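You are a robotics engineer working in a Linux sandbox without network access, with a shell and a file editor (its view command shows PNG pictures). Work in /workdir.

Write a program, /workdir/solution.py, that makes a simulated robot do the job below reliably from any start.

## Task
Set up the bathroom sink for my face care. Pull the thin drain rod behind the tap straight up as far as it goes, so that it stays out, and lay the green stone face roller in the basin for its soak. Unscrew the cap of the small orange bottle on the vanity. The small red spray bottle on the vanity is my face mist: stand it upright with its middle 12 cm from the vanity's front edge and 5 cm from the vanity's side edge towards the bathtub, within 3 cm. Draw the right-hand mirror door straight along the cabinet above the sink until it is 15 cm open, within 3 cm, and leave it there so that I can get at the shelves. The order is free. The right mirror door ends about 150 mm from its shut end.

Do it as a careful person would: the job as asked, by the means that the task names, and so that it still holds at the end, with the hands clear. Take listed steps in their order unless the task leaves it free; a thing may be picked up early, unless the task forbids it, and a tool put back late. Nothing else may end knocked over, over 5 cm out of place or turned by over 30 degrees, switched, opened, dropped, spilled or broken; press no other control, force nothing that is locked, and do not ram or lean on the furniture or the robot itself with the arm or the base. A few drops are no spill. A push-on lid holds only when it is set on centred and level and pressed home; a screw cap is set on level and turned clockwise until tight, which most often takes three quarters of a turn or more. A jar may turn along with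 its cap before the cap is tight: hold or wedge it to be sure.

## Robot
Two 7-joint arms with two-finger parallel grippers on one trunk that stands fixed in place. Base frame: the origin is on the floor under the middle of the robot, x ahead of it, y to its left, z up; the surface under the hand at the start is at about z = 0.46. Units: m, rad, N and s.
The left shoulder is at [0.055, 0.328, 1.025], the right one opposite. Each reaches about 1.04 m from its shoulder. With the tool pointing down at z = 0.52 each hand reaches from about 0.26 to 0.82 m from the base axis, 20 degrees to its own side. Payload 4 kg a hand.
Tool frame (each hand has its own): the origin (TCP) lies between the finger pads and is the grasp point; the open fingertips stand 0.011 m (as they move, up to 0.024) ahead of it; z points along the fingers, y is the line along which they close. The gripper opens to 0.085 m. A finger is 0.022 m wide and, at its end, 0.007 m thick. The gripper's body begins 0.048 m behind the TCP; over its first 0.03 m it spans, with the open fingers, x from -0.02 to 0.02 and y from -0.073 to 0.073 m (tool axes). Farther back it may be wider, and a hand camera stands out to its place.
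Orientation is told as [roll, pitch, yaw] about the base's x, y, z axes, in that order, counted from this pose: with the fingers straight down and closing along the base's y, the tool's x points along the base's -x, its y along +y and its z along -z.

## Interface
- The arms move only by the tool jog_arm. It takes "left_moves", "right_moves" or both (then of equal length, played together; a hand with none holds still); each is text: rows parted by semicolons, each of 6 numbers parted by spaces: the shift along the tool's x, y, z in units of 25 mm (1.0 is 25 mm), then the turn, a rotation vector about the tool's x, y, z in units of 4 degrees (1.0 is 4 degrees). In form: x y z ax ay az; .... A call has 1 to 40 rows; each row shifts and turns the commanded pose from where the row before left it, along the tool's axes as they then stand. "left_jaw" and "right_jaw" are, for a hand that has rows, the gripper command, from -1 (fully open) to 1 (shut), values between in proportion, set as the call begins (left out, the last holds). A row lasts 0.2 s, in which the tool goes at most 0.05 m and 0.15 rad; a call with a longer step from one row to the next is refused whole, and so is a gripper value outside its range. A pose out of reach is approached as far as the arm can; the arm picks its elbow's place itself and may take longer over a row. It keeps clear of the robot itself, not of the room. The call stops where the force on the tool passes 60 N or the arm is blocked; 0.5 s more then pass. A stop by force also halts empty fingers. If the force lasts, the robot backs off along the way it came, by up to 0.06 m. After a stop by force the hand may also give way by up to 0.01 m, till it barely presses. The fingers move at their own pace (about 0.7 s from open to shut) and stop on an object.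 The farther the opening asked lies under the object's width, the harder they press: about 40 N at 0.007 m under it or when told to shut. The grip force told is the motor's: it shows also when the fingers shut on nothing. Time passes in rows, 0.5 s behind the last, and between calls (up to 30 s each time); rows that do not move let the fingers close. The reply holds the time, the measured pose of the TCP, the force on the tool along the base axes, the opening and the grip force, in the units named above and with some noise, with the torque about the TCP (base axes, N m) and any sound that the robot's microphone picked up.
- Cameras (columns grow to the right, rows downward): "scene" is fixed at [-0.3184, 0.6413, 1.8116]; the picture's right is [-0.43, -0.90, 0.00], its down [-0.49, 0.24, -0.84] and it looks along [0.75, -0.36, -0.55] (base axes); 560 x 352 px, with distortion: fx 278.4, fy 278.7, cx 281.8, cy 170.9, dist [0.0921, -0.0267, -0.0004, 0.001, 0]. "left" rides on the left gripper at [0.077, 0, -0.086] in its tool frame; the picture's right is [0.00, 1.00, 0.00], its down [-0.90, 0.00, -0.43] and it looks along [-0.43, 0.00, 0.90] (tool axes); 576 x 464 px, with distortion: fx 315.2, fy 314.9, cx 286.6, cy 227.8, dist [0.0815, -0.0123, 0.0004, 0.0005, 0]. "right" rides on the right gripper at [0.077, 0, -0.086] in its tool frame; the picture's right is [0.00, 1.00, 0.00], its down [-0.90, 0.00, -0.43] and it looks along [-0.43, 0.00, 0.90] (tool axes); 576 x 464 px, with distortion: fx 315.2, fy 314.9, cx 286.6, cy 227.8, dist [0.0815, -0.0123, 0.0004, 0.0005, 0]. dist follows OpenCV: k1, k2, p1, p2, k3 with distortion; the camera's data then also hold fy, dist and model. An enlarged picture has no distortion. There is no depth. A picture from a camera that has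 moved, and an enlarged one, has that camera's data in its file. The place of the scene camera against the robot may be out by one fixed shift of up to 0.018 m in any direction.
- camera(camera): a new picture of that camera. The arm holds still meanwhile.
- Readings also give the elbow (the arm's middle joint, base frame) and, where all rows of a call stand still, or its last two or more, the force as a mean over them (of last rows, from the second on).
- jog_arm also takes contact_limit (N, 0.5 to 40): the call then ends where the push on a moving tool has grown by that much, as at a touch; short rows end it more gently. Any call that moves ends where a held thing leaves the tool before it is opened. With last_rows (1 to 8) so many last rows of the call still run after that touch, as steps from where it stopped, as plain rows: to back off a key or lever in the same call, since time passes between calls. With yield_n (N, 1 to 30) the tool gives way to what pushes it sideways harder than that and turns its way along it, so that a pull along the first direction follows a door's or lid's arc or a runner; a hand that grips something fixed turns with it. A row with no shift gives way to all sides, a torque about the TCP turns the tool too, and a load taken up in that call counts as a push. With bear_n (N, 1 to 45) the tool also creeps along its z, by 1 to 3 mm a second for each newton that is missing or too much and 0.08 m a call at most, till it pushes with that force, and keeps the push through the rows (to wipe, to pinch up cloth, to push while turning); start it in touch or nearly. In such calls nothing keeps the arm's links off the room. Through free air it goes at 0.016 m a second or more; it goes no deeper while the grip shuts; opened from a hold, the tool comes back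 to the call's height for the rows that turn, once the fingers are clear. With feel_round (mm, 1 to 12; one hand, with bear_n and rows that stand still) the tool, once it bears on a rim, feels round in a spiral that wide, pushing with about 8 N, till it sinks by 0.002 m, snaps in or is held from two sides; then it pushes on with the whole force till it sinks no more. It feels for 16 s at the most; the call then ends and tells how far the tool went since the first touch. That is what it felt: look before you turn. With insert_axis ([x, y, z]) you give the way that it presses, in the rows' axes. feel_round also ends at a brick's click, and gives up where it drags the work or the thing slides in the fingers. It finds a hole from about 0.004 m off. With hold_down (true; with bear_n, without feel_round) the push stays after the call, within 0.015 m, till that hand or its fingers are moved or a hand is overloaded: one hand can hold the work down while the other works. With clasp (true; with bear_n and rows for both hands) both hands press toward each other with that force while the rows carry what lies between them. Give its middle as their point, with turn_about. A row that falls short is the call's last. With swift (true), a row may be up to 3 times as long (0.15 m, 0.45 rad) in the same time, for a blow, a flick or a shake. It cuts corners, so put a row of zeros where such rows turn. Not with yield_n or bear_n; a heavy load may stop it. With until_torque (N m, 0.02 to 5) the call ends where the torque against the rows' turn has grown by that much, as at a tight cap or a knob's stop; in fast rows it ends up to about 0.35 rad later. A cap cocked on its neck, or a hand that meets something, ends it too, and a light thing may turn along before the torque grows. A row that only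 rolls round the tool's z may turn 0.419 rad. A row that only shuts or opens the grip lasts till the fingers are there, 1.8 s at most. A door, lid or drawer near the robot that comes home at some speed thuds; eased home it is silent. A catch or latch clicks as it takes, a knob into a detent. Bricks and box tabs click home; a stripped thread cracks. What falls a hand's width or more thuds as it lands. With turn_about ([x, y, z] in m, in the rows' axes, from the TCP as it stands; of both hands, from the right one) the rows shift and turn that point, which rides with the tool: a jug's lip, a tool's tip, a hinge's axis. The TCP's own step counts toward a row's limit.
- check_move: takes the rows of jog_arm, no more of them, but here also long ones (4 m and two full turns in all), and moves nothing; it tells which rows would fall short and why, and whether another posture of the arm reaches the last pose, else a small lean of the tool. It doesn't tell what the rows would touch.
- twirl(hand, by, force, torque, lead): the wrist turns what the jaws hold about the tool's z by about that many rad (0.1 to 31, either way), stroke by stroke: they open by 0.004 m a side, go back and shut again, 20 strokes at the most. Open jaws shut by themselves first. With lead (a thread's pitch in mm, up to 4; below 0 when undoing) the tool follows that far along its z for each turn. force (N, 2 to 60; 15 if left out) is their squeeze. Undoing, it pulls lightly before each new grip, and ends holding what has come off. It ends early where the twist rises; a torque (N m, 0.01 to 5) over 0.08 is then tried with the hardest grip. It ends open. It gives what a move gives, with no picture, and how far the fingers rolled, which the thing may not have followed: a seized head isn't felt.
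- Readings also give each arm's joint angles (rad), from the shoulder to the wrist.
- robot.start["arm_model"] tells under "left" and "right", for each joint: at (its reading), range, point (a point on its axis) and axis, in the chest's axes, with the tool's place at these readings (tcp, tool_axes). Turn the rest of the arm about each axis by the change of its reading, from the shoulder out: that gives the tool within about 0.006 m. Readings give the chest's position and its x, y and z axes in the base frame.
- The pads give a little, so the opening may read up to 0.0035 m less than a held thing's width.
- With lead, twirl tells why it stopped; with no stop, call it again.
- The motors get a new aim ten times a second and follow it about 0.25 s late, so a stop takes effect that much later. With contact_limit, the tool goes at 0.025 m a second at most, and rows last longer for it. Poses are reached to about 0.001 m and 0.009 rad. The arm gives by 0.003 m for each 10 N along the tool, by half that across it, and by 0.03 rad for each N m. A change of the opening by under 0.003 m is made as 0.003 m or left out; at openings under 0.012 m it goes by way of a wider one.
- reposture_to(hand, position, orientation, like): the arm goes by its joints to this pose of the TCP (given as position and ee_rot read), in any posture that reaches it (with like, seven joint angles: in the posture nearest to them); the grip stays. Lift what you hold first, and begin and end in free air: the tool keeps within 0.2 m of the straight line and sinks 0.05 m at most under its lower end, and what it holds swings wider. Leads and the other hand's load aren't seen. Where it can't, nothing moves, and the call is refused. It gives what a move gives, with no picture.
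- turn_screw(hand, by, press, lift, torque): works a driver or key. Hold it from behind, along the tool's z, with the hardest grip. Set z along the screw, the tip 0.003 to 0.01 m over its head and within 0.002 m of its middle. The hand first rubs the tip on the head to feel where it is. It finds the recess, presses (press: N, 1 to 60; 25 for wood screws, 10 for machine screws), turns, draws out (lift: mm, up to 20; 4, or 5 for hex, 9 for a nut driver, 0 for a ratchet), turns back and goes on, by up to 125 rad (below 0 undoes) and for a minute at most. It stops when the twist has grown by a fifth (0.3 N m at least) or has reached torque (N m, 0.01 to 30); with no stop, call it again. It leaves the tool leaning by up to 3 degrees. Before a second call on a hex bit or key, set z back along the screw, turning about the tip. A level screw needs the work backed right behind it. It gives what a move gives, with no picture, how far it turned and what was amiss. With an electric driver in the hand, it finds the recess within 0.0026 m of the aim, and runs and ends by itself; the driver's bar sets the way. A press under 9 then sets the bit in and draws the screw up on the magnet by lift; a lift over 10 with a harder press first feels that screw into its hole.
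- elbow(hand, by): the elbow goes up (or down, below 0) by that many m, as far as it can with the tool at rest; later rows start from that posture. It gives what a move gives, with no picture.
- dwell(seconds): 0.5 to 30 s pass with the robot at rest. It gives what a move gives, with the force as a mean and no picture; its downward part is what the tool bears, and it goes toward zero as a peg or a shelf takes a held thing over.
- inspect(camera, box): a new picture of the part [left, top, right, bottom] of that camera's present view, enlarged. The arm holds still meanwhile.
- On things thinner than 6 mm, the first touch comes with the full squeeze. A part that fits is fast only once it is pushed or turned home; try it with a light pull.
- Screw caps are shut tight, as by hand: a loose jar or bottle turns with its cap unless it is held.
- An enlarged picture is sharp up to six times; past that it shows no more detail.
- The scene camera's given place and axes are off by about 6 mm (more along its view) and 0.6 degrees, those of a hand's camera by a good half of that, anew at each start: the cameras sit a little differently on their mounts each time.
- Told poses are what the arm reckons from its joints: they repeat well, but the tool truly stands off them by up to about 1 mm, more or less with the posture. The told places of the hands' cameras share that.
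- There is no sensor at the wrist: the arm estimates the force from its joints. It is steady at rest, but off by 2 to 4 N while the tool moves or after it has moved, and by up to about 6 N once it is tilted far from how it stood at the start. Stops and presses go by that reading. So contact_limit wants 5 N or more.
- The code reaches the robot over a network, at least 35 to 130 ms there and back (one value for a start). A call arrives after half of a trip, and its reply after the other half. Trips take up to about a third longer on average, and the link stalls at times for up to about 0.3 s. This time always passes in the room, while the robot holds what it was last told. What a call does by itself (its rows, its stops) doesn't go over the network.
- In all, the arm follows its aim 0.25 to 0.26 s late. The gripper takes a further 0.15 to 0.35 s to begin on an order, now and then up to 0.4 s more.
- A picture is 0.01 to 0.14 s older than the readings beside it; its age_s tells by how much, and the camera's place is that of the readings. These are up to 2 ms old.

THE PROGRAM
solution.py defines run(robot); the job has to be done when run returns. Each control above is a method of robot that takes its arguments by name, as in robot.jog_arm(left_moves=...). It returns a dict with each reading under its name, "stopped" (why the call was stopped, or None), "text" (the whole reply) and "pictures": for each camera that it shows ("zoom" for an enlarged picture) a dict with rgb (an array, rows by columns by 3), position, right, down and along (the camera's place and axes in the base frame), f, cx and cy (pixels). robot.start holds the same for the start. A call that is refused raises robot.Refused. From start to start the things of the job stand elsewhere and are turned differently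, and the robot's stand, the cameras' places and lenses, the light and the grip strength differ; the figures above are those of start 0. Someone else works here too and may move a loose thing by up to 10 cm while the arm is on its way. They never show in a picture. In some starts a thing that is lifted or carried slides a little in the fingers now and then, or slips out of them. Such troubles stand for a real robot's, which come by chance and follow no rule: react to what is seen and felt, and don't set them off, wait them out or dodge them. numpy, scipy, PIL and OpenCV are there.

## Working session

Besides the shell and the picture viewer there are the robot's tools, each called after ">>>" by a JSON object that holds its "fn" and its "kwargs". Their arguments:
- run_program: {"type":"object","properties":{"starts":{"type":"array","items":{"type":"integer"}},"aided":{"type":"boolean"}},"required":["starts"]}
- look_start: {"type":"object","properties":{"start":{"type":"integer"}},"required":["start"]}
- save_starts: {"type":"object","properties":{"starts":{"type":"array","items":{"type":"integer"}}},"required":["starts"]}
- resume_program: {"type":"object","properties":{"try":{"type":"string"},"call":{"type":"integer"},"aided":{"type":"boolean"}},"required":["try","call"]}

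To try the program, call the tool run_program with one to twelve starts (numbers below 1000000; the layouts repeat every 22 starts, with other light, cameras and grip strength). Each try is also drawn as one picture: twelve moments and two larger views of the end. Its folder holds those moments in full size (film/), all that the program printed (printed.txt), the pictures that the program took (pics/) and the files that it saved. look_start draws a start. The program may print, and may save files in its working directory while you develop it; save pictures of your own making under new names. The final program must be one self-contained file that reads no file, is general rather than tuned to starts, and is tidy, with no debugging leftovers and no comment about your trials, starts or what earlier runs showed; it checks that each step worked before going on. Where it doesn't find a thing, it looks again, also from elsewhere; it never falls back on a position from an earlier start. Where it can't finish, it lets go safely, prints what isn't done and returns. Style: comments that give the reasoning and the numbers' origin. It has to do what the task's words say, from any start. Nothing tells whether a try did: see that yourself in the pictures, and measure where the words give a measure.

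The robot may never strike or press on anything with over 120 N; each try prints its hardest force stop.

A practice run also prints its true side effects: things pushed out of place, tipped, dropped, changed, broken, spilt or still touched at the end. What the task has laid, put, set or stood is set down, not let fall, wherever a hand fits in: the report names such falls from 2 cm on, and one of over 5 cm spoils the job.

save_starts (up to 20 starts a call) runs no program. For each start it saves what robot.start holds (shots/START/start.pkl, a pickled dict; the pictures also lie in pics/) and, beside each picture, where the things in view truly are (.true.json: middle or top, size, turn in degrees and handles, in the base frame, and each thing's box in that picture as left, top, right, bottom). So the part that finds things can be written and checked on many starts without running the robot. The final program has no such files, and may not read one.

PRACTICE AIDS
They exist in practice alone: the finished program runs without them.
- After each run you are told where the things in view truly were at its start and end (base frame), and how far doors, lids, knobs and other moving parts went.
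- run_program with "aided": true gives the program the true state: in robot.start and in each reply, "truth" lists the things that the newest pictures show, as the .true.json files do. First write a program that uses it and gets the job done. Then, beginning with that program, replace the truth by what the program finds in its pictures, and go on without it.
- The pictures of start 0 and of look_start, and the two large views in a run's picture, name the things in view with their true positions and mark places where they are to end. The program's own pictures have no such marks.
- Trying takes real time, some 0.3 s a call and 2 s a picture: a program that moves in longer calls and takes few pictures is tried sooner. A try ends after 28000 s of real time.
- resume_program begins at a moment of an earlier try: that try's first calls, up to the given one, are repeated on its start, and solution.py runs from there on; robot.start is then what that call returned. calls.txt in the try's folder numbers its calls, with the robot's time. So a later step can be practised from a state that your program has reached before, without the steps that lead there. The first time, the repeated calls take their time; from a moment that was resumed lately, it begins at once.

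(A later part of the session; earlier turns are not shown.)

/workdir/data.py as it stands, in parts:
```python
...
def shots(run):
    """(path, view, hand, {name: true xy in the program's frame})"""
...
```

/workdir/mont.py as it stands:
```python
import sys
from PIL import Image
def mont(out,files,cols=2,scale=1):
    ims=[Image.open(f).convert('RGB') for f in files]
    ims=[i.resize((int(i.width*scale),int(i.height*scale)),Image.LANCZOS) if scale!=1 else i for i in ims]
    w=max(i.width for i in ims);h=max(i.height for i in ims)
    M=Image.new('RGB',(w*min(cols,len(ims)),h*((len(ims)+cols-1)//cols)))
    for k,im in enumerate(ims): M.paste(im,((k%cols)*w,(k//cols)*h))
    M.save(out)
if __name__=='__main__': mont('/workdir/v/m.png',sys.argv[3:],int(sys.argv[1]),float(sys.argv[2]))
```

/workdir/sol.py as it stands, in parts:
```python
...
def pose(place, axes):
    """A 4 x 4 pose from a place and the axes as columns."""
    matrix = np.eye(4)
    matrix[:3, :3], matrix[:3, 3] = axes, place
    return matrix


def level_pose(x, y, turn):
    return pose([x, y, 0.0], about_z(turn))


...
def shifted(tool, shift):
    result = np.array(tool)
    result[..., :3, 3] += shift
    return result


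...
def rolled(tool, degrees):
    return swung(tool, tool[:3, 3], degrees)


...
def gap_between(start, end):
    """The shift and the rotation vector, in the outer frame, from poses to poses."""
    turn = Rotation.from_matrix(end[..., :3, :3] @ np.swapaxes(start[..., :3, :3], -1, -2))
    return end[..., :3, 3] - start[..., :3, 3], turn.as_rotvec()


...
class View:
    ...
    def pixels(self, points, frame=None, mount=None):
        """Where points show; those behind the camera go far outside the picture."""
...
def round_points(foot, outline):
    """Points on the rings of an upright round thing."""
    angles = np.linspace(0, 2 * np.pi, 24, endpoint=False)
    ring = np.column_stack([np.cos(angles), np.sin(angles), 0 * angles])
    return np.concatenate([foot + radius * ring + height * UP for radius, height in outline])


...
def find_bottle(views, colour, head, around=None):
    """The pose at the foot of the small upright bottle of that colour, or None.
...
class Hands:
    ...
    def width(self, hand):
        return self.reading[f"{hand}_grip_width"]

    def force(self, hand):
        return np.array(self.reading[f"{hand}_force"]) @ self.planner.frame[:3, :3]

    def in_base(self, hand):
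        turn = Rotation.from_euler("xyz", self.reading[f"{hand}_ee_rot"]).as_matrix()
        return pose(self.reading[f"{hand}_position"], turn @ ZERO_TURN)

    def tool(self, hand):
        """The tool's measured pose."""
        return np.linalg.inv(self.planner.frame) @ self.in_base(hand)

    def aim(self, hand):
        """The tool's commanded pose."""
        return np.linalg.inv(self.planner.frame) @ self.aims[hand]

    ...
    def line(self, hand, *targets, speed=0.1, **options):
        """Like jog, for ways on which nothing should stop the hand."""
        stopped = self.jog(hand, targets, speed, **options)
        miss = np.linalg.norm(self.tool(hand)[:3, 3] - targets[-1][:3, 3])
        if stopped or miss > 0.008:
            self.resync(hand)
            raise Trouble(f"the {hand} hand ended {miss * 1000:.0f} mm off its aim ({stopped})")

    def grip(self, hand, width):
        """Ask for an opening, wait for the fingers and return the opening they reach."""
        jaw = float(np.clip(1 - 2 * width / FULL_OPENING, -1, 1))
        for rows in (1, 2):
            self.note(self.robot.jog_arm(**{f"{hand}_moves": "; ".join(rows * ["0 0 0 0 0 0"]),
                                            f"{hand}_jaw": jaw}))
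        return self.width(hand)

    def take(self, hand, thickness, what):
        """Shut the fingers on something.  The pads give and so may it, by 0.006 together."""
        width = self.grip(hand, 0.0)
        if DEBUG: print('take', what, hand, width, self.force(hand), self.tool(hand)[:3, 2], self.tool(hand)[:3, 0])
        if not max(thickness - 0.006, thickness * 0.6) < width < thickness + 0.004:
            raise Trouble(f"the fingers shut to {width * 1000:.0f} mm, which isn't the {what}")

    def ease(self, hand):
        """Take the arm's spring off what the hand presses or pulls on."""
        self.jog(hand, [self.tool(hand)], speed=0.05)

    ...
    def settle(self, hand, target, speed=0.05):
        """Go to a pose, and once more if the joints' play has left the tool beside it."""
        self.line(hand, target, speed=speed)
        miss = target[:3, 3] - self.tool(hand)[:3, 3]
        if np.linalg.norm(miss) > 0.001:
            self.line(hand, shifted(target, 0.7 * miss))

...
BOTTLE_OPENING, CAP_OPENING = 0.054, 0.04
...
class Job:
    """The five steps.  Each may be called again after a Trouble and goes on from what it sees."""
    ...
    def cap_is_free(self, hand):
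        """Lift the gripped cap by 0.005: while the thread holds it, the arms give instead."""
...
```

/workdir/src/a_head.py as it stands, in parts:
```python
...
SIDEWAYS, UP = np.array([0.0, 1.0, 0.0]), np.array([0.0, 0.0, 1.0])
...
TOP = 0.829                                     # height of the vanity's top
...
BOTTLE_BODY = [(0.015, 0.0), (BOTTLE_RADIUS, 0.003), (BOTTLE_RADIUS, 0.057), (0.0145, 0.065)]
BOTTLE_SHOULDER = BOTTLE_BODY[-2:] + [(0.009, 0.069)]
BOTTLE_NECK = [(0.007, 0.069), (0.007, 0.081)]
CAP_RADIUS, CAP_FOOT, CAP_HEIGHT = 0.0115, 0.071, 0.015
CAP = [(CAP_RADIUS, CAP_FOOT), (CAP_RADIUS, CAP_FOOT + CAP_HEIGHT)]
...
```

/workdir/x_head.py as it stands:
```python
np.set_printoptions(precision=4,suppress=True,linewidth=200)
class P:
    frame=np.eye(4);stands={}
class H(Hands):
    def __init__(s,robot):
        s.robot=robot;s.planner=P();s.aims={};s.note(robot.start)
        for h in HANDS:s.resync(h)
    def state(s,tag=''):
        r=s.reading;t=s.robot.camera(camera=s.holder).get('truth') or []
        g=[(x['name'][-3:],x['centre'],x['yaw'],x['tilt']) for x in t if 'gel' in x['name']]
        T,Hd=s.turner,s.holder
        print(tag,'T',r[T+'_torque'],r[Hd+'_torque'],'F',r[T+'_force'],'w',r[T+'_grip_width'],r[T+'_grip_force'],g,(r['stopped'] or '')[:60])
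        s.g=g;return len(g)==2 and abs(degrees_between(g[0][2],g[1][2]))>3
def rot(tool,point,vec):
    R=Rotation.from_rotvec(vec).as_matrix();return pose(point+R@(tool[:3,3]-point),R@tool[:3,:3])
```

```bash
cd /workdir
for s in 6 2 14; do echo == $s; sed -n '/work spot/,$p' runs/031_start$s/printed.txt | grep -v "^take cap" | cut -c1-170 | head -42; done
```

```text
== 6
work spot [-0.092 -0.232  0.829]
mount right [-0.0029  0.0026  0.0048  0.     -0.0007  0.0002] 0.8195488721804511
   seen gel [-0.093 -0.234  0.829] err mm [ 0.5 -0.8] t 163.1
   seen gel [-0.0935 -0.2345  0.829 ] err mm [-0.  -1.3] t 165.7
take gel bottle right 0.0316 [2.0521 1.0578 4.9   ] [ 0.6835  0.6882 -0.2433] [0.1713 0.1728 0.9699]
   seen gel [-0.092  -0.2335  0.829 ] err mm [ 1.5 -0.3] t 175.9
rim 0.0095 0.0228 [-0.0927 -0.2335  0.9367] [ 0.989  -0.7085 -0.7   ]
  pressed 0.0228 [-0.0929 -0.2335  0.9366] [-0.916   2.3347 12.4   ] 0.0104
  pressed 0.0228 [-0.0929 -0.2335  0.9366] [-2.2585  3.1144 19.1   ] 0.0158
  pressed 0.0228 [-0.0929 -0.2336  0.9366] [-3.9522  5.5209 29.1   ] 0.0236
  turned 0.0216 [-0.0928 -0.2324  0.9368] [-3.5235  8.773  29.7   ] [(-68.0, 0), (-40.0, 0)]
  lifted -0.0 [-0.0945 -0.2334  0.9307] [ 1.7646 -2.3359 -6.5   ] [0.7098 1.9789 5.8   ] 0.0228 0.0304
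  lifted 0.0001 [-0.0943 -0.2337  0.9291] [ 1.6937 -2.4065 -5.5   ] [-0.3509  1.9097  5.1   ] 0.0228 0.0304
  lifted 0.0012 [-0.0944 -0.2344  0.9294] [ 0.2819 -0.7075 -1.9   ] [0.7793 1.0596 5.    ] 0.0224 0.0304
  lifted 0.0014 [-0.095  -0.2344  0.9294] [ 2.0501 -0.3564 -1.9   ] [ 0.6361 -0.213   4.8   ] 0.0228 0.0304
  lifted 0.0016 [-0.095  -0.2342  0.9294] [ 1.6959 -0.8509 -2.4   ] [-0.4227  1.132   5.6   ] 0.0224 0.0304
  lifted 0.0011 [-0.0946 -0.2339  0.9291] [ 2.8969 -1.6303 -0.5   ] [0.3558 1.6259 5.9   ] 0.0224 0.0304
rim 0.0095 0.0224 [-0.0943 -0.2346  0.935 ] [-1.6961  0.7094  3.2   ]
  pressed 0.0224 [-0.0942 -0.2346  0.9348] [-5.0151  3.896  21.4   ] 0.0131
  pressed 0.0224 [-0.0936 -0.2346  0.9298] [-3.5312  3.1161 23.1   ] 0.015
  turned 0.0224 [-0.094  -0.2345  0.9282] [-3.2478  3.54   19.7   ] [(-67.0, 0), (20.0, 0)]
  lifted 0.0005 [-0.0942 -0.2344  0.9266] [-0.9896  0.2842  0.9   ] [0.8497 0.8474 2.8   ] 0.0224 0.0304
  lifted 0.0003 [-0.0942 -0.2342  0.9271] [ 0.4923 -1.9099 -1.    ] [1.5564 0.5635 2.6   ] 0.0228 0.0304
  lifted 0.0 [-0.0937 -0.2343  0.9273] [-2.8302 -1.2689 -0.1   ] [3.5363 0.5608 3.5   ] 0.0228 0.0304
  lifted 0.0 [-0.094  -0.2353  0.9273] [-1.1296  1.2743  0.6   ] [1.8398 0.9874 3.6   ] 0.0224 0.0304
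  lifted 0.0 [-0.0942 -0.2344  0.9277] [ 0.5653 -0.2836  0.6   ] [ 2.191  -0.7808  4.3   ] 0.0232 0.0304
  lifted 0.0 [-0.0938 -0.2358  0.9277] [-1.3417  1.3454  2.8   ] [ 3.6056 -0.4999  5.    ] 0.0228 0.0304
rim 0.0095 0.0228 [-0.094  -0.2346  0.9345] [0.497  1.4842 7.3   ]
  pressed 0.0224 [-0.0928 -0.2345  0.9236] [-1.4113  2.1233 15.4   ] 0.0049
  turned 0.0224 [-0.094  -0.2347  0.9235] [-2.3273  4.458  15.    ] [(-67.0, 0), (84.0, 0)]
  lifted -0.0001 [-0.094  -0.2358  0.9239] [-3.5318  2.6919  4.    ] [ 5.0172 -2.3404 -4.3   ] 0.0228 0.0304
Trouble with the orange bottle: the left hand ended 8 mm off its aim (None).
work spot [-0.092  -0.2335  0.829 ]
   seen gel [-0.093 -0.235  0.829] err mm [2.6 0.3] t 497.6
   seen gel [-0.0945 -0.236   0.829 ] err mm [ 1.1 -0.7] t 500.1
take gel bottle right 0.0304 [1.6972 0.1391 3.1   ] [ 0.6876  0.6852 -0.2404] [0.1694 0.1706 0.9707]
   seen gel [-0.0945 -0.2355  0.829 ] err mm [ 1.1 -0.2] t 510.3
rim 0.0095 0.0228 [-0.0948 -0.2351  0.9366] [-0.9152  2.9004 -1.8   ]
  pressed 0.0228 [-0.0949 -0.2349  0.9366] [-2.7512  4.7414 12.    ] 0.0105
  pressed 0.0228 [-0.0949 -0.2349  0.9364] [-3.7384  6.7227 18.6   ] 0.0156
  pressed 0.0228 [-0.0942 -0.235   0.9305] [-4.3055  5.7335 21.    ] 0.017
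  turned 0.0224 [-0.0955 -0.2351  0.9232] [-0.7752  1.9103 10.    ] [(-65.0, 0), (159.0, 0)]
== 2
work spot [-0.0825 -0.2715  0.829 ]
mount right [ 0.0036 -0.0051 -0.0197 -0.0002  0.0006 -0.0006] 0.7142857142857143
   seen gel [-0.0825 -0.2705  0.829 ] err mm [ 0.6 -0. ] t 181.1
mount right [ 0.0002 -0.0007  0.0001  0.0003 -0.0001  0.0004] 0.75
   seen gel [-0.0825 -0.2705  0.829 ] err mm [ 0.6 -0. ] t 183.8
take gel bottle right 0.0323 [-2.4922 -2.7072  0.    ] [ 0.9702 -0.0039 -0.2423] [0.2423 0.0033 0.9702]
   seen gel [-0.082  -0.2715  0.829 ] err mm [ 1.1 -1. ] t 198.5
rim 0.0095 0.0228 [-0.0827 -0.2711  0.9367] [-2.0936 -2.2061  0.7   ]
  pressed 0.0228 [-0.0828 -0.2713  0.9366] [-5.7971 -1.0168 19.4   ] 0.0104
  pressed 0.0228 [-0.0828 -0.2713  0.9366] [-8.2008  0.2762 29.2   ] 0.0158
  pressed 0.0228 [-0.0827 -0.2714  0.9366] [-8.6014  0.4751 30.8   ] 0.0166
  turned 0.0 [-0.0799 -0.2668  0.9384] [-3.3267  9.1904 33.5   ] [(-39.0, 0), (-37.0, 0)]
  lifted 0.0004 [-0.0806 -0.2693  0.9312] [ 0.5093 -3.1985 -6.5   ] [-3.8962 -1.3113  6.    ] 0.0228 0.0323
  lifted 0.0001 [-0.0815 -0.2704  0.9277] [ 1.3029 -0.9962 -4.2   ] [-2.2913 -3.0067  4.    ] 0.0228 0.0323
  lifted 0.0001 [-0.0818 -0.2711  0.929 ] [ 2.1023 -0.7939 -5.1   ] [-3.1913 -3.0093  3.3   ] 0.0228 0.0319
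  lifted -0.0001 [-0.0821 -0.2706  0.9279] [-1.0026  0.8971 -0.7   ] [-0.7867 -4.6023  1.8   ] 0.0224 0.0304
  lifted -0.0003 [-0.0822 -0.2704  0.9287] [-1.3032  1.0962 -2.7   ] [-1.3872 -4.404   3.3   ] 0.0228 0.0304
  lifted 0.0001 [-0.0838 -0.2724  0.9294] [ 0.1029 -0.9997 -1.1   ] [-0.4904 -3.3014  0.    ] 0.0224 0.0304
rim 0.0095 0.0224 [-0.0829 -0.2713  0.9351] [-4.1962 -1.3122  8.5   ]
  pressed 0.0224 [-0.0826 -0.2718  0.9351] [-9.5066  2.2724 33.7   ] 0.0133
  pressed 0.0224 [-0.0821 -0.2722  0.9346] [-12.3095   3.2643  46.2   ] 0.0194
  pressed 0.0224 [-0.0822 -0.2721  0.9341] [-11.4075   2.5669  44.9   ] 0.0191
  turned 0.0224 [-0.0817 -0.2717  0.9344] [-11.9104   3.5655  46.1   ] [(-23.0, 0), (-136.0, 0)]
  lifted 0.0003 [-0.0821 -0.2714  0.9268] [-2.6959 -1.4078  0.8   ] [ 0.6052 -1.7983  0.2   ] 0.0224 0.0304
  lifted 0.0001 [-0.0819 -0.2709  0.9262] [-2.4011  0.393   2.6   ] [ 1.3093 -3.1962  0.    ] 0.0228 0.0304
  lifted 0.0001 [-0.0816 -0.2714  0.9262] [-5.4    -0.0157  3.8   ] [ 2.0116 -3.9942 -0.3   ] 0.0224 0.0304
  lifted 0.0 [-0.0813 -0.2717  0.9274] [-4.2982 -0.6125  2.5   ] [ 1.7075 -2.5951 -0.1   ] 0.0228 0.0304
  lifted 0.0 [-0.0801 -0.2712  0.9273] [-4.5997 -0.1133  3.7   ] [ 1.4096 -3.2959  1.7   ] 0.0228 0.0304
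  lifted 0.0 [-0.0796 -0.2723  0.9276] [-5.8084  2.8832  7.5   ] [ 2.6104 -3.5924 -0.4   ] 0.0224 0.0304
Trouble with the orange bottle: the left hand ended 8 mm off its aim (None).
work spot [-0.082  -0.2715  0.829 ]
mount right [ 0.0037 -0.0051 -0.0191 -0.0002  0.0007 -0.0006] 0.7428571428571429
   seen gel [-0.0805 -0.271   0.829 ] err mm [ 3.6 -0.5] t 511.9
mount right [-0.0002 -0.0011 -0.0009  0.0003 -0.0001  0.0008] 0.75
   seen gel [-0.082  -0.2715  0.829 ] err mm [ 2.1 -1. ] t 514.6
take gel bottle right 0.03 [-1.3869 -4.504  -0.3   ] [ 0.9712  0.0012 -0.2385] [0.2385 0.0025 0.9711]
   seen gel [-0.0845 -0.272   0.829 ] err mm [-0.4 -0.5] t 526.4
rim 0.0095 0.0228 [-0.0833 -0.2719  0.9365] [-2.1014  0.4939  1.1   ]
  pressed 0.0228 [-0.0831 -0.2722  0.9364] [-6.3072  2.4817 20.3   ] 0.0104
  pressed 0.0228 [-0.0829 -0.2725  0.9364] [-8.711   3.7748 29.6   ] 0.0158
  pressed 0.0228 [-0.0829 -0.2726  0.9364] [-8.909   3.0742 31.1   ] 0.0166
  turned 0.0228 [-0.0828 -0.2724  0.9361] [-6.6066  2.2809 30.4   ] [(-23.0, 0), (-69.0, 0)]
== 14
work spot [-0.2   -0.19   0.829]
   seen gel [-0.042 -0.254  0.829] err mm [0.4 0. ] t 163.8
   seen gel [-0.042 -0.254  0.829] err mm [0.4 0. ] t 165.5
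take gel bottle right 0.0331 [ 0.8476  0.5671 -0.1   ] [-0.3206 -0.5561 -0.7668] [ 0.3871  0.6619 -0.6419]
set down True [ 0.0003 -0.0005  0.0066] [ 0.2118  0.2125 -0.2   ] 0.0331
   seen gel [-0.2    -0.1905  0.829 ] err mm [-0.5  0.2] t 179.0
mount left [-0.0015 -0.0034  0.0012  0.0011 -0.0016 -0.0022] 0.8461538461538461
   seen gel [-0.197 -0.193  0.829] err mm [ 2.4 -2.3] t 199.0
   seen gel [-0.198  -0.1915  0.829 ] err mm [ 1.4 -0.8] t 201.5
take gel bottle left 0.0315 [ 0.215  -1.7674 -2.7   ] [ 0.4871 -0.8396 -0.2404] [ 0.1176 -0.2097  0.9707]
   seen gel [-0.1995 -0.1905  0.829 ] err mm [0.7 0.9] t 212.6
rim 0.0095 0.0224 [-0.1993 -0.1914  0.9363] [-2.0479 -1.6297  0.2   ]
  pressed 0.0224 [-0.1992 -0.1915  0.9339] [-4.2454  1.6901 22.9   ] 0.0081
  pressed 0.0224 [-0.1992 -0.1916  0.9339] [-4.7426  3.0327 28.5   ] 0.0107
  pressed 0.0224 [-0.1992 -0.1916  0.9338] [-4.9556  3.5274 30.8   ] 0.0112
  turned 0.0228 [-0.1971 -0.1916  0.925 ] [-0.2831  0.141   4.5   ] [(-32.0, 0), (-26.0, 0)]
  lifted -0.0 [-0.198  -0.1907  0.9303] [ 1.1335 -1.2709 -3.5   ] [-1.4147  0.2805  0.8   ] 0.0228 0.0312
  lifted 0.0001 [-0.199  -0.1903  0.928 ] [ 1.205  -1.7658 -2.4   ] [-1.5549 -0.4268  0.3   ] 0.0228 0.0312
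  lifted -0.0001 [-0.1992 -0.1902  0.9258] [ 0.5701 -2.6861 -0.6   ] [-0.7747 -1.9105 -1.8   ] 0.0228 0.0312
  lifted 0.0 [-0.1992 -0.1893  0.9244] [-0.1354 -3.6772  0.3   ] [-0.8485 -0.0014 -2.2   ] 0.0228 0.0312
  lifted 0.0001 [-0.199  -0.1894  0.9241] [-1.2665 -3.8205  0.8   ] [-0.7789  0.6351 -1.5   ] 0.0228 0.0312
  lifted -0.0 [-0.199  -0.1898  0.9242] [-2.0461 -2.7611  2.7   ] [-0.9187 -0.3551 -1.3   ] 0.0228 0.0312
rim 0.0095 0.022 [-0.1993 -0.1899  0.9349] [-1.91    0.4918 13.8   ]
  pressed 0.022 [-0.1992 -0.1902  0.9333] [-9.27    4.1567 44.5   ] 0.0117
  pressed 0.0228 [-0.1992 -0.19    0.9324] [-9.5549  5.429  51.4   ] 0.0136
  pressed 0.0228 [-0.1992 -0.1901  0.9324] [-9.6253  5.2167 51.6   ] 0.0137
  turned 0.0228 [-0.1994 -0.1903  0.9328] [-9.6213  2.8126 51.1   ] [(-34.0, 0), (31.0, 0)]
  lifted 0.0 [-0.2    -0.1897  0.9264] [-0.7015 -3.3953  0.8   ] [ 0.0002 -0.1414 -0.7   ] 0.0228 0.0308
  lifted -0.0001 [-0.1992 -0.1898  0.9273] [ 0.8546 -3.6756 -0.5   ] [-1.2707 -1.2749 -1.6   ] 0.0228 0.0308
  lifted 0.0002 [-0.1997 -0.1896  0.9279] [-1.695  -1.2756  0.5   ] [ 0.5678 -1.2719 -2.4   ] 0.0224 0.0308
  lifted 0.0 [-0.1999 -0.1905  0.928 ] [-0.4245  0.1407  3.8   ] [ 0.7812 -2.0493 -1.2   ] 0.0228 0.0308
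  lifted 0.0 [-0.1984 -0.1902  0.9274] [-2.4724 -1.489   3.4   ] [ 1.205  -1.7658 -1.3   ] 0.0228 0.0308
  lifted 0.0 [-0.1989 -0.1904  0.9273] [-3.3955  0.8429  5.4   ] [ 2.6208 -2.7534 -0.7   ] 0.0224 0.0308
rim 0.0095 0.0224 [-0.1978 -0.1913  0.934 ] [-6.2265  2.3939 19.2   ]
  pressed 0.022 [-0.198  -0.1922  0.923 ] [-8.8438  3.026  31.5   ] 0.0047
  turned 0.022 [-0.1971 -0.1903  0.9225] [-6.4415  4.1613 28.5   ] [(-36.0, 0), (95.0, 0)]
  lifted -0.0002 [-0.1974 -0.1886  0.9231] [-5.514  -0.8576  8.9   ] [ 4.179  -4.3065 -3.3   ] 0.0224 0.0304
Trouble with the orange bottle: the right hand ended 9 mm off its aim (None).
work spot [-0.1995 -0.1905  0.829 ]
   seen gel [-0.197  -0.1945  0.829 ] err mm [ 2.4 -3.8] t 531.9
   seen gel [-0.198 -0.193  0.829] err mm [ 1.4 -2.3] t 534.4
take gel bottle left 0.0304 [ 0.2842 -0.8481 -1.8   ] [ 0.4829 -0.8412 -0.2433] [ 0.1216 -0.2108  0.9699]
```

```bash
cd /workdir && grep -n camera runs/031_start14/calls.txt | sed -n 14,26p; grep -c REFUSED runs/031_start14/printed.txt; sed -n 1,3p runs/031_start14/printed.txt | cut -c1-200
cat > x_run.py <<'E'
DEBUG=False
def run(robot):
    hands=H(robot);hands.planner.frame=level_pose(*FRAME)
    J=Job.__new__(Job);J.robot=robot;J.hands=hands;J.planner=hands.planner;J.loaded=set();J.heads={}
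    T,Hd='right','left'
    note=hands.note
    jog=hands.jog;grip=hands.grip
    def show(tag):
        d=hands.tool(T)[:3,3]-hands.aim(T)[:3,3]
        print(tag.ljust(8),'z %.4f'%hands.tool(T)[2,3],'meas-aim',(d*1000).round(1),'Fz %.1f'%hands.force(T)[2],'holder %.4f %.1f'%(hands.tool(Hd)[2,3],hands.force(Hd)[2]),'w',hands.width(T),[l for l in hands.reading['text'].split('\n') if not l.startswith(('left','right','clock','chest','stops'))][:3])
    def jog2(h,t,*a,**k):
        import sys;r=jog(h,t,*a,**k);f=sys._getframe(1).f_code.co_name;show(f);return r
    def grip2(h,w):
        r=grip(h,w);show('grip');return r
    hands.jog=jog2;hands.grip=grip2
    hand=T;t=hands.tool(T);grasp=pose([-0.1993,-0.1908,.9267],t[:3,:3])
    for stroke in range(2):
        hands.settle(hand, shifted(rolled(grasp, -60), 0 * UP))
        hands.take(hand, 2 * CAP_RADIUS, "cap")
        hands.ease(hand)
        hands.line(hand, shifted(rolled(hands.aim(hand), 120), 0.0008 * UP))
        J.cap_is_free(hand)
        hands.grip(hand, CAP_OPENING)
    hands.line(hand,grasp)
E
```

```text
103:103 163.9 s camera
105:105 165.6 s camera
114:114 179.0 s camera
119:119 184.9 s camera
127:127 199.0 s camera
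129:129 201.5 s camera
136:136 212.6 s camera
145:145 222.5 s camera
223:223 339.8 s camera
300:300 457.1 s camera
333:333 516.9 s camera
340:340 531.9 s camera
342:342 534.4 s camera
0
elbow left [ 1.559 -0.216  1.333  1.621  0.209  1.573  2.909] [0.335]
elbow right [ 1.555 -0.215  1.326  1.623  0.209  1.571  2.909] [0.3327]
vanity [ 0.4088 -0.6467 -0.787 ] mount [ 0.0024  0.     -0.0041 -0.0075 -0.0031  0.0008] share 0.7213675213675214 match 0.56787485
```

```bash
cd /workdir && (cat sol.py x_head.py; echo "FRAME=(0.4088,-0.6467,-0.787)"; cat x_run.py) > solution.py && python3 -c "import solution"
```

```text
(no output)
```

>>> {"fn": "resume_program", "kwargs": {"try": "031_start14", "call": 136, "aided": true}}

```text
start 14: the program ran to its end; ended at 247 s after 22 calls; force stops 0; side effects: travel shower gel is still touched; picture: runs/032_start14/film.png
truly, at the start (base frame, m): jade face roller middle [0.145, -0.641, 0.838], turned 4.0 degrees; bathroom sink top [0.408, -0.646, 0.706], turned -45.0 degrees; right mirror door middle [0.478, -0.805, 1.505], slid to 0.0 (shut 0.0, open 0.27); travel shower gel middle [0.199, -0.796, 0.869], turned -31.0 degrees; face mist bottle middle [0.644, -0.482, 0.87], turned -115.0 degrees; vanity far corner top [0.513, -0.364, 0.829], turned -45.0 degrees; hand soap pump middle [0.631, -0.557, 0.997], slid to -0.0 (shut 0.0, open 0.014); face mist spray button middle [0.644, -0.482, 0.919], slid to -0.0 (shut 0.0, open 0.005); body lotion pump middle [0.717, -0.553, 1.047], slid to -0.0 (shut 0.0, open 0.014); hand soap bottle middle [0.641, -0.556, 0.899], turned -85.0 degrees
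truly, at the end (base frame, m): jade face roller middle [0.398, -0.632, 0.718], turned 45.0 degrees; bathroom sink top [0.408, -0.646, 0.706], turned -45.0 degrees; right mirror door middle [0.583, -0.699, 1.505], slid to 0.149 (shut 0.0, open 0.27); travel shower gel middle [0.133, -0.64, 0.87], turned -33.0 degrees; face mist bottle middle [0.519, -0.37, 0.87], turned -116.0 degrees; vanity far corner top [0.513, -0.364, 0.829], turned -45.0 degrees; travel shower gel cap middle [0.133, -0.64, 0.907], turned -33.0 degrees; sink stopper middle [0.421, -0.658, 0.705], slid to 0.006 (shut 0.0, open 0.006); curling iron cord middle [0.242, -0.942, 0.719]; water spray bottle middle [0.353, -0.928, 0.917], turned -120.0 degrees; beard wash pump middle [0.43, -0.889, 0.997], slid to -0.0 (shut 0.0, open 0.014); cold sink handle middle [0.493, -0.799, 0.888], turned to 0.0 degrees (shut 0.0, open 70.0); beard wash bottle middle [0.433, -0.896, 0.899], turned -155.0 degrees; hair dryer cord middle [0.149, -1.038, 0.927]
truly, parts that move: right mirror door slides from 0 (shut) to 270 (open) mm: 0 at the start, 0 to 149 on the way, 149 at the end; hand soap pump slides from 0 (shut) to 14 (open) mm: -0 at the start, -0 to -0 on the way, -0 at the end; face mist spray button slides from 0 (shut) to 5 (open) mm: -0 at the start, -0 to -0 on the way, -0 at the end; body lotion pump slides from 0 (shut) to 14 (open) mm: -0 at the start, -0 to -0 on the way, -0 at the end; beard wash pump slides from 0 (shut) to 14 (open) mm: -0 at the start, -0 to -0 on the way, -0 at the end; cold sink handle turns from 0 (shut) to 70 (open) degrees: 0 at the start, 0 to 0 on the way, 0 at the end; hot sink handle turns from 0 (shut) to 70 (open) degrees: 0 at the start, 0 to 0 on the way,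 0 at the end; day cream tube flip cap turns from 0 (shut) to 150 (open) degrees: -0 at the start, -0 to -0 on the way, -0 at the end
line     z 0.9268 meas-aim [-0.2 -0.2  0.1] Fz 1.0 holder 0.8713 -2.5 w 0.0403 []
grip     z 0.9264 meas-aim [-0.4 -0.2 -0.3] Fz 0.0 holder 0.8713 -2.4 w 0.0228 []
ease     z 0.9264 meas-aim [0. 0. 0.] Fz -0.1 holder 0.8713 -2.4 w 0.0228 []
line     z 0.9260 meas-aim [-0.2  0.5 -1.2] Fz 0.4 holder 0.8713 -3.2 w 0.0224 []
ease     z 0.9260 meas-aim [0. 0. 0.] Fz 3.0 holder 0.8713 -3.2 w 0.0224 []
cap_is_free z 0.9289 meas-aim [ 0.2 -0.2 -2.1] Fz -3.0 holder 0.8742 0.3 w 0.0224 []
cap_is_free z 0.9258 meas-aim [-0.2 -0.1 -0.2] Fz 2.1 holder 0.8713 -0.6 w 0.0224 []
grip     z 0.9249 meas-aim [ 0.   0.  -1.1] Fz 0.6 holder 0.8713 -1.1 w 0.0403 []
line     z 0.9249 meas-aim [-0.5  0.3 -1.8] Fz 0.5 holder 0.8713 -1.4 w 0.0403 []
line     z 0.9261 meas-aim [-0.9  0.2 -1.9] Fz 0.2 holder 0.8713 -1.3 w 0.0403 []
grip     z 0.9261 meas-aim [-0.9  0.2 -1.9] Fz 0.3 holder 0.8713 -1.3 w 0.0228 []
ease     z 0.9261 meas-aim [ 0.1 -0.1  0. ] Fz 3.8 holder 0.8713 -1.9 w 0.0228 []
line     z 0.9244 meas-aim [-0.9  0.2 -2.5] Fz 0.0 holder 0.8713 -1.6 w 0.0224 []
ease     z 0.9244 meas-aim [0.1 0.1 0. ] Fz 4.6 holder 0.8713 -1.7 w 0.0224 []
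cap_is_free z 0.9261 meas-aim [-0.4  0.4 -3.3] Fz 1.0 holder 0.8729 0.6 w 0.0224 []
cap_is_free z 0.9243 meas-aim [-0.3  0.4 -0.1] Fz 5.5 holder 0.8714 0.8 w 0.0224 []
grip     z 0.9244 meas-aim [-0.4  0.4  0. ] Fz 1.1 holder 0.8714 0.0 w 0.0403 []
line     z 0.9246 meas-aim [-0.2  0.3 -2.1] Fz 0.4 holder 0.8714 0.1 w 0.0403 []
```

```bash
cd /workdir && cat > x_run.py <<'E'
def run(robot):
    hands=H(robot);T='right'
    def t(row,n):
        a=hands.in_base(T);hands.note(robot.jog_arm(right_moves='; '.join(n*[row])));b=hands.in_base(T)
        s,r=gap_between(a,b);want=np.array(row.split(),float)*n
        print(row.ljust(28),n,'want',(want[:3]*25).round(1),(want[3:]*4).round(1),'got',(s@a[:3,:3]*1000).round(1),np.degrees(r@a[:3,:3]).round(1))
    t('0 0 -0.5 0 0 0',2)
    t('0 0 -0.004 0 0 0',40);t('0 0 -0.01 0 0 0',20);t('0 0 0.03 0 0 0',10)
    t('0 0 -0.005 0 0 0.3',40);t('0 0 -0.01 0 0 -0.6',20);t('0 0 0.02 0 0 1',15);t('0 0 -0.04 0 0 -1',15);t('0 0 0.08 0 0 1',5)
    t('0.01 0 0 0 0 -0.3',20);t('0 0 -0.01 0 0.1 0',20);t('0 0 0.01 0 -0.1 0.3',20)
    t('0 0 -0.1 0 0 0.02',10);t('0 0 0.1 0 0.02 0',10);t('0 0 -0.01 0 0.01 0.3',20)
E
(cat sol.py x_head.py x_run.py) > solution.py && python3 -c "import solution"
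```

```text
(no output)
```

>>> {"fn": "resume_program", "kwargs": {"try": "031_start14", "call": 136, "aided": true}}

```text
start 14: the program ran to its end; ended at 274 s after 15 calls; force stops 0; side effects: travel shower gel is still touched; picture: runs/033_start14/film.png
truly, at the start (base frame, m): jade face roller middle [0.145, -0.641, 0.838], turned 4.0 degrees; bathroom sink top [0.408, -0.646, 0.706], turned -45.0 degrees; right mirror door middle [0.478, -0.805, 1.505], slid to 0.0 (shut 0.0, open 0.27); travel shower gel middle [0.199, -0.796, 0.869], turned -31.0 degrees; face mist bottle middle [0.644, -0.482, 0.87], turned -115.0 degrees; vanity far corner top [0.513, -0.364, 0.829], turned -45.0 degrees; hand soap pump middle [0.631, -0.557, 0.997], slid to -0.0 (shut 0.0, open 0.014); face mist spray button middle [0.644, -0.482, 0.919], slid to -0.0 (shut 0.0, open 0.005); body lotion pump middle [0.717, -0.553, 1.047], slid to -0.0 (shut 0.0, open 0.014); hand soap bottle middle [0.641, -0.556, 0.899], turned -85.0 degrees
truly, at the end (base frame, m): jade face roller middle [0.398, -0.632, 0.718], turned 45.0 degrees; bathroom sink top [0.408, -0.646, 0.706], turned -45.0 degrees; right mirror door middle [0.583, -0.699, 1.505], slid to 0.149 (shut 0.0, open 0.27); travel shower gel middle [0.133, -0.64, 0.87], turned -33.0 degrees; face mist bottle middle [0.519, -0.37, 0.87], turned -116.0 degrees; vanity far corner top [0.513, -0.364, 0.829], turned -45.0 degrees; travel shower gel cap middle [0.132, -0.64, 0.907], turned -33.0 degrees; curling iron switch middle [0.182, -0.948, 0.866], slid to 0.0 (shut 0.0, open 0.012); sink stopper middle [0.421, -0.658, 0.705], slid to 0.006 (shut 0.0, open 0.006); curling iron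 cord middle [0.242, -0.942, 0.719]; curling iron middle [0.225, -0.992, 0.843], turned -45.0 degrees; water spray bottle middle [0.353, -0.928, 0.917], turned -120.0 degrees; beard wash pump middle [0.43, -0.889, 0.997], slid to -0.0 (shut 0.0, open 0.014); cold sink handle middle [0.493, -0.799, 0.888], turned to 0.0 degrees (shut 0.0, open 70.0); beard wash bottle middle [0.433, -0.896, 0.899], turned -155.0 degrees; hair dryer cord middle [0.149, -1.038, 0.927]
truly, parts that move: right mirror door slides from 0 (shut) to 270 (open) mm: 0 at the start, 0 to 149 on the way, 149 at the end; hand soap pump slides from 0 (shut) to 14 (open) mm: -0 at the start, -0 to -0 on the way, -0 at the end; face mist spray button slides from 0 (shut) to 5 (open) mm: -0 at the start, -0 to -0 on the way, -0 at the end; body lotion pump slides from 0 (shut) to 14 (open) mm: -0 at the start, -0 to -0 on the way, -0 at the end; curling iron switch slides from 0 (shut) to 12 (open) mm: 0 at the start, 0 to 0 on the way, 0 at the end; sink stopper slides from 0 (shut) to 6 (open) mm: 6 at the start, 6 to 6 on the way, 6 at the end; beard wash pump slides from 0 (shut) to 14 (open) mm: -0 at the start, -0 to -0 on the way, -0 at the end; cold sink handle turns from 0 (shut) to 70 (open) degrees: 0 at the start, 0 to 0 on the way, 0 at the end
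0 0 -0.5 0 0 0               2 want [  0.   0. -25.] [0. 0. 0.] got [ -0.2   0.2 -25.1] [ 0.1 -0.   0. ]
0 0 -0.004 0 0 0             40 want [ 0.  0. -4.] [0. 0. 0.] got [-0.1  0.1 -3.5] [-0.1  0.  -0. ]
0 0 -0.01 0 0 0              20 want [ 0.  0. -5.] [0. 0. 0.] got [ 0.1 -0.1 -4.3] [0. 0. 0.]
0 0 0.03 0 0 0               10 want [0.  0.  7.5] [0. 0. 0.] got [-0.2  0.3  7.8] [-0.  -0.1  0. ]
0 0 -0.005 0 0 0.3           40 want [ 0.  0. -5.] [ 0.  0. 48.] got [ 0.6 -0.5 -3.6] [ 0.   0.1 48. ]
0 0 -0.01 0 0 -0.6           20 want [ 0.  0. -5.] [  0.   0. -48.] got [ 0.3  0.1 -4.2] [ -0.2  -0.3 -48.1]
0 0 0.02 0 0 1               15 want [0.  0.  7.5] [ 0.  0. 60.] got [-0.5 -0.3  7. ] [ 0.2  0.1 60.2]
0 0 -0.04 0 0 -1             15 want [  0.   0. -15.] [  0.   0. -60.] got [ -0.1  -0.6 -14.4] [  0.    0.1 -60.3]
0 0 0.08 0 0 1               5 want [ 0.  0. 10.] [ 0.  0. 20.] got [-0.3  0.1 10.2] [-0.2  0.  20.2]
0.01 0 0 0 0 -0.3            20 want [5. 0. 0.] [  0.   0. -24.] got [ 4.1 -0.4 -0.3] [ -0.1  -0.1 -24. ]
0 0 -0.01 0 0.1 0            20 want [ 0.  0. -5.] [0. 8. 0.] got [-0.4 -0.  -3.7] [ 0.3  8.1 -0.2]
0 0 0.01 0 -0.1 0.3          20 want [0. 0. 5.] [ 0. -8. 24.] got [0.3 0.2 3.2] [-0.1 -8.2 24.3]
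0 0 -0.1 0 0 0.02            10 want [  0.   0. -25.] [0.  0.  0.8] got [ -0.4  -0.2 -24.7] [-0.1  0.1  0.4]
0 0 0.1 0 0.02 0             10 want [ 0.  0. 25.] [0.  0.8 0. ] got [ 0.4  0.5 25.5] [-0.1  0.9  0.4]
0 0 -0.01 0 0.01 0.3         20 want [ 0.  0. -5.] [ 0.   0.8 24. ] got [-0.  -0.2 -4.4] [-0.1  0.9 23.8]
```

```bash
cd /workdir
ls runs/031_start14/pics/*.png | tail -9; python3 mont.py 3 0.8 $(ls runs/031_start14/pics/*.png | tail -7 | head -6)
```

```text
runs/031_start14/pics/426_right.png
runs/031_start14/pics/439_right.png
runs/031_start14/pics/444_right.png
runs/031_start14/pics/446_right.png
runs/031_start14/pics/449_right.png
runs/031_start14/pics/451_right.png
runs/031_start14/pics/461_right.png
runs/031_start14/pics/466_right.png
runs/031_start14/pics/468_right.png
```

View /workdir/v/m.png

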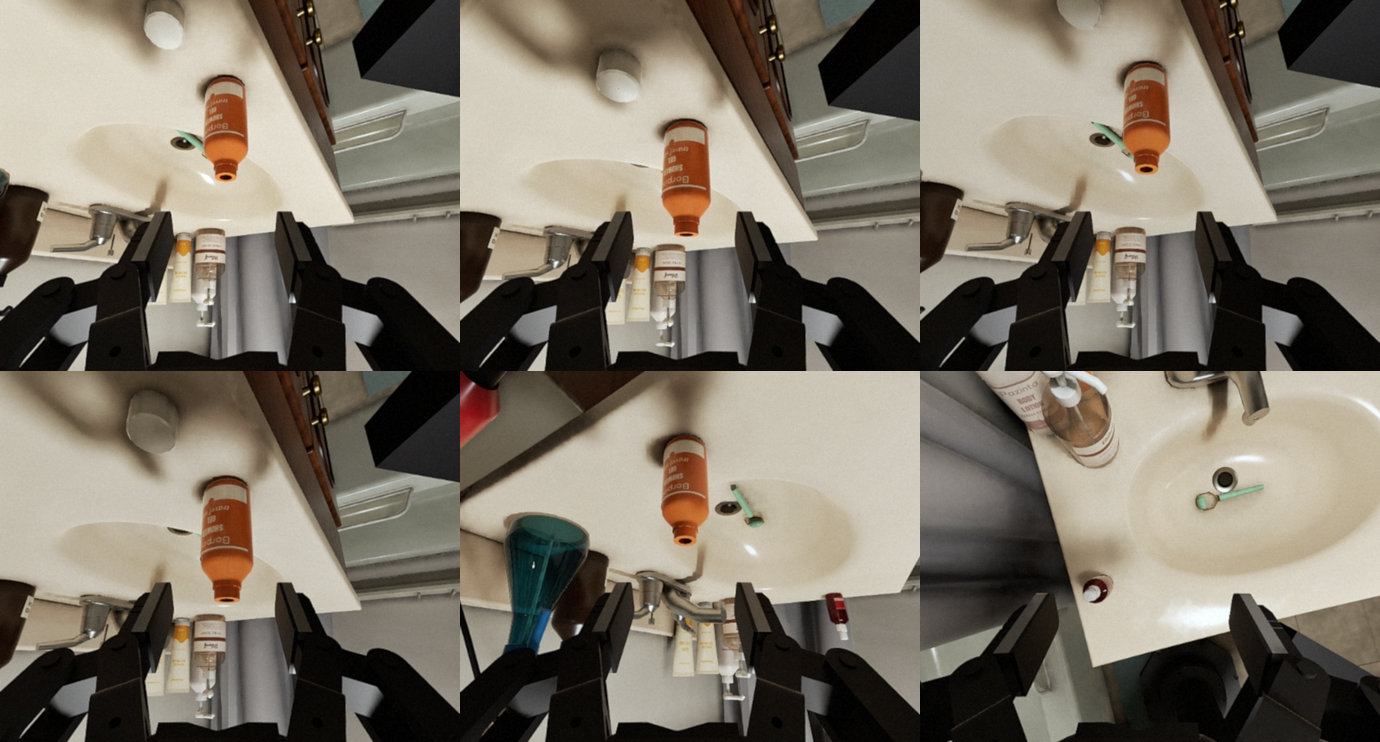

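```bash
cd /workdir && cat > t_o.py <<'E'
from data import *
S=shots('runs/031_start14');out=[]
for p,V,h,l in S:
    n=int(p.split('/')[-1][:3])
    if n in (439,444,446,461) or (n<135 and n>100 and len(out)<1):
        if 'gel' not in l: print(p,'nolabel');continue
        foot=np.r_[l['gel'],TOP];head=CAP if n<300 else BOTTLE_NECK
        f=find_bottle([V],'orange',head,foot);print(p,l['gel'],None if f is None else (f[:3,3]-foot)*1000)
        c=V.pixels(foot+0.04*UP).astype(int);K=3
        im=cv2.resize(np.array(Image.open(p).convert('RGB')),None,fx=K,fy=K,interpolation=cv2.INTER_CUBIC)
        for part in (BOTTLE_BODY,BOTTLE_SHOULDER,head):
            hull=cv2.convexHull(np.float32((V.pixels(round_points(foot,part))+.5)*K-.5));cv2.polylines(im,[np.int32(hull)],True,(0,0,255),1)
        im=np.pad(im,((400,400),(400,400),(0,0)))
        out.append(im[400+c[1]*K-280:400+c[1]*K+280,400+c[0]*K-130:400+c[0]*K+130])
Image.fromarray(np.hstack(out)).save('v/m.png')
E
python3 t_o.py
```

```text
runs/031_start14/pics/101_right.png [-0.0424 -0.254 ] None
runs/031_start14/pics/439_right.png [-0.2002 -0.1914] [ 0.2 -0.6  0. ]
runs/031_start14/pics/444_right.png [-0.1994 -0.1907] [-0.1 -1.3  0. ]
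runs/031_start14/pics/446_right.png [-0.1995 -0.1906] [ 7.  11.1  0. ]
runs/031_start14/pics/461_right.png [-0.048  -0.2654] [6.  8.4 0. ]
```

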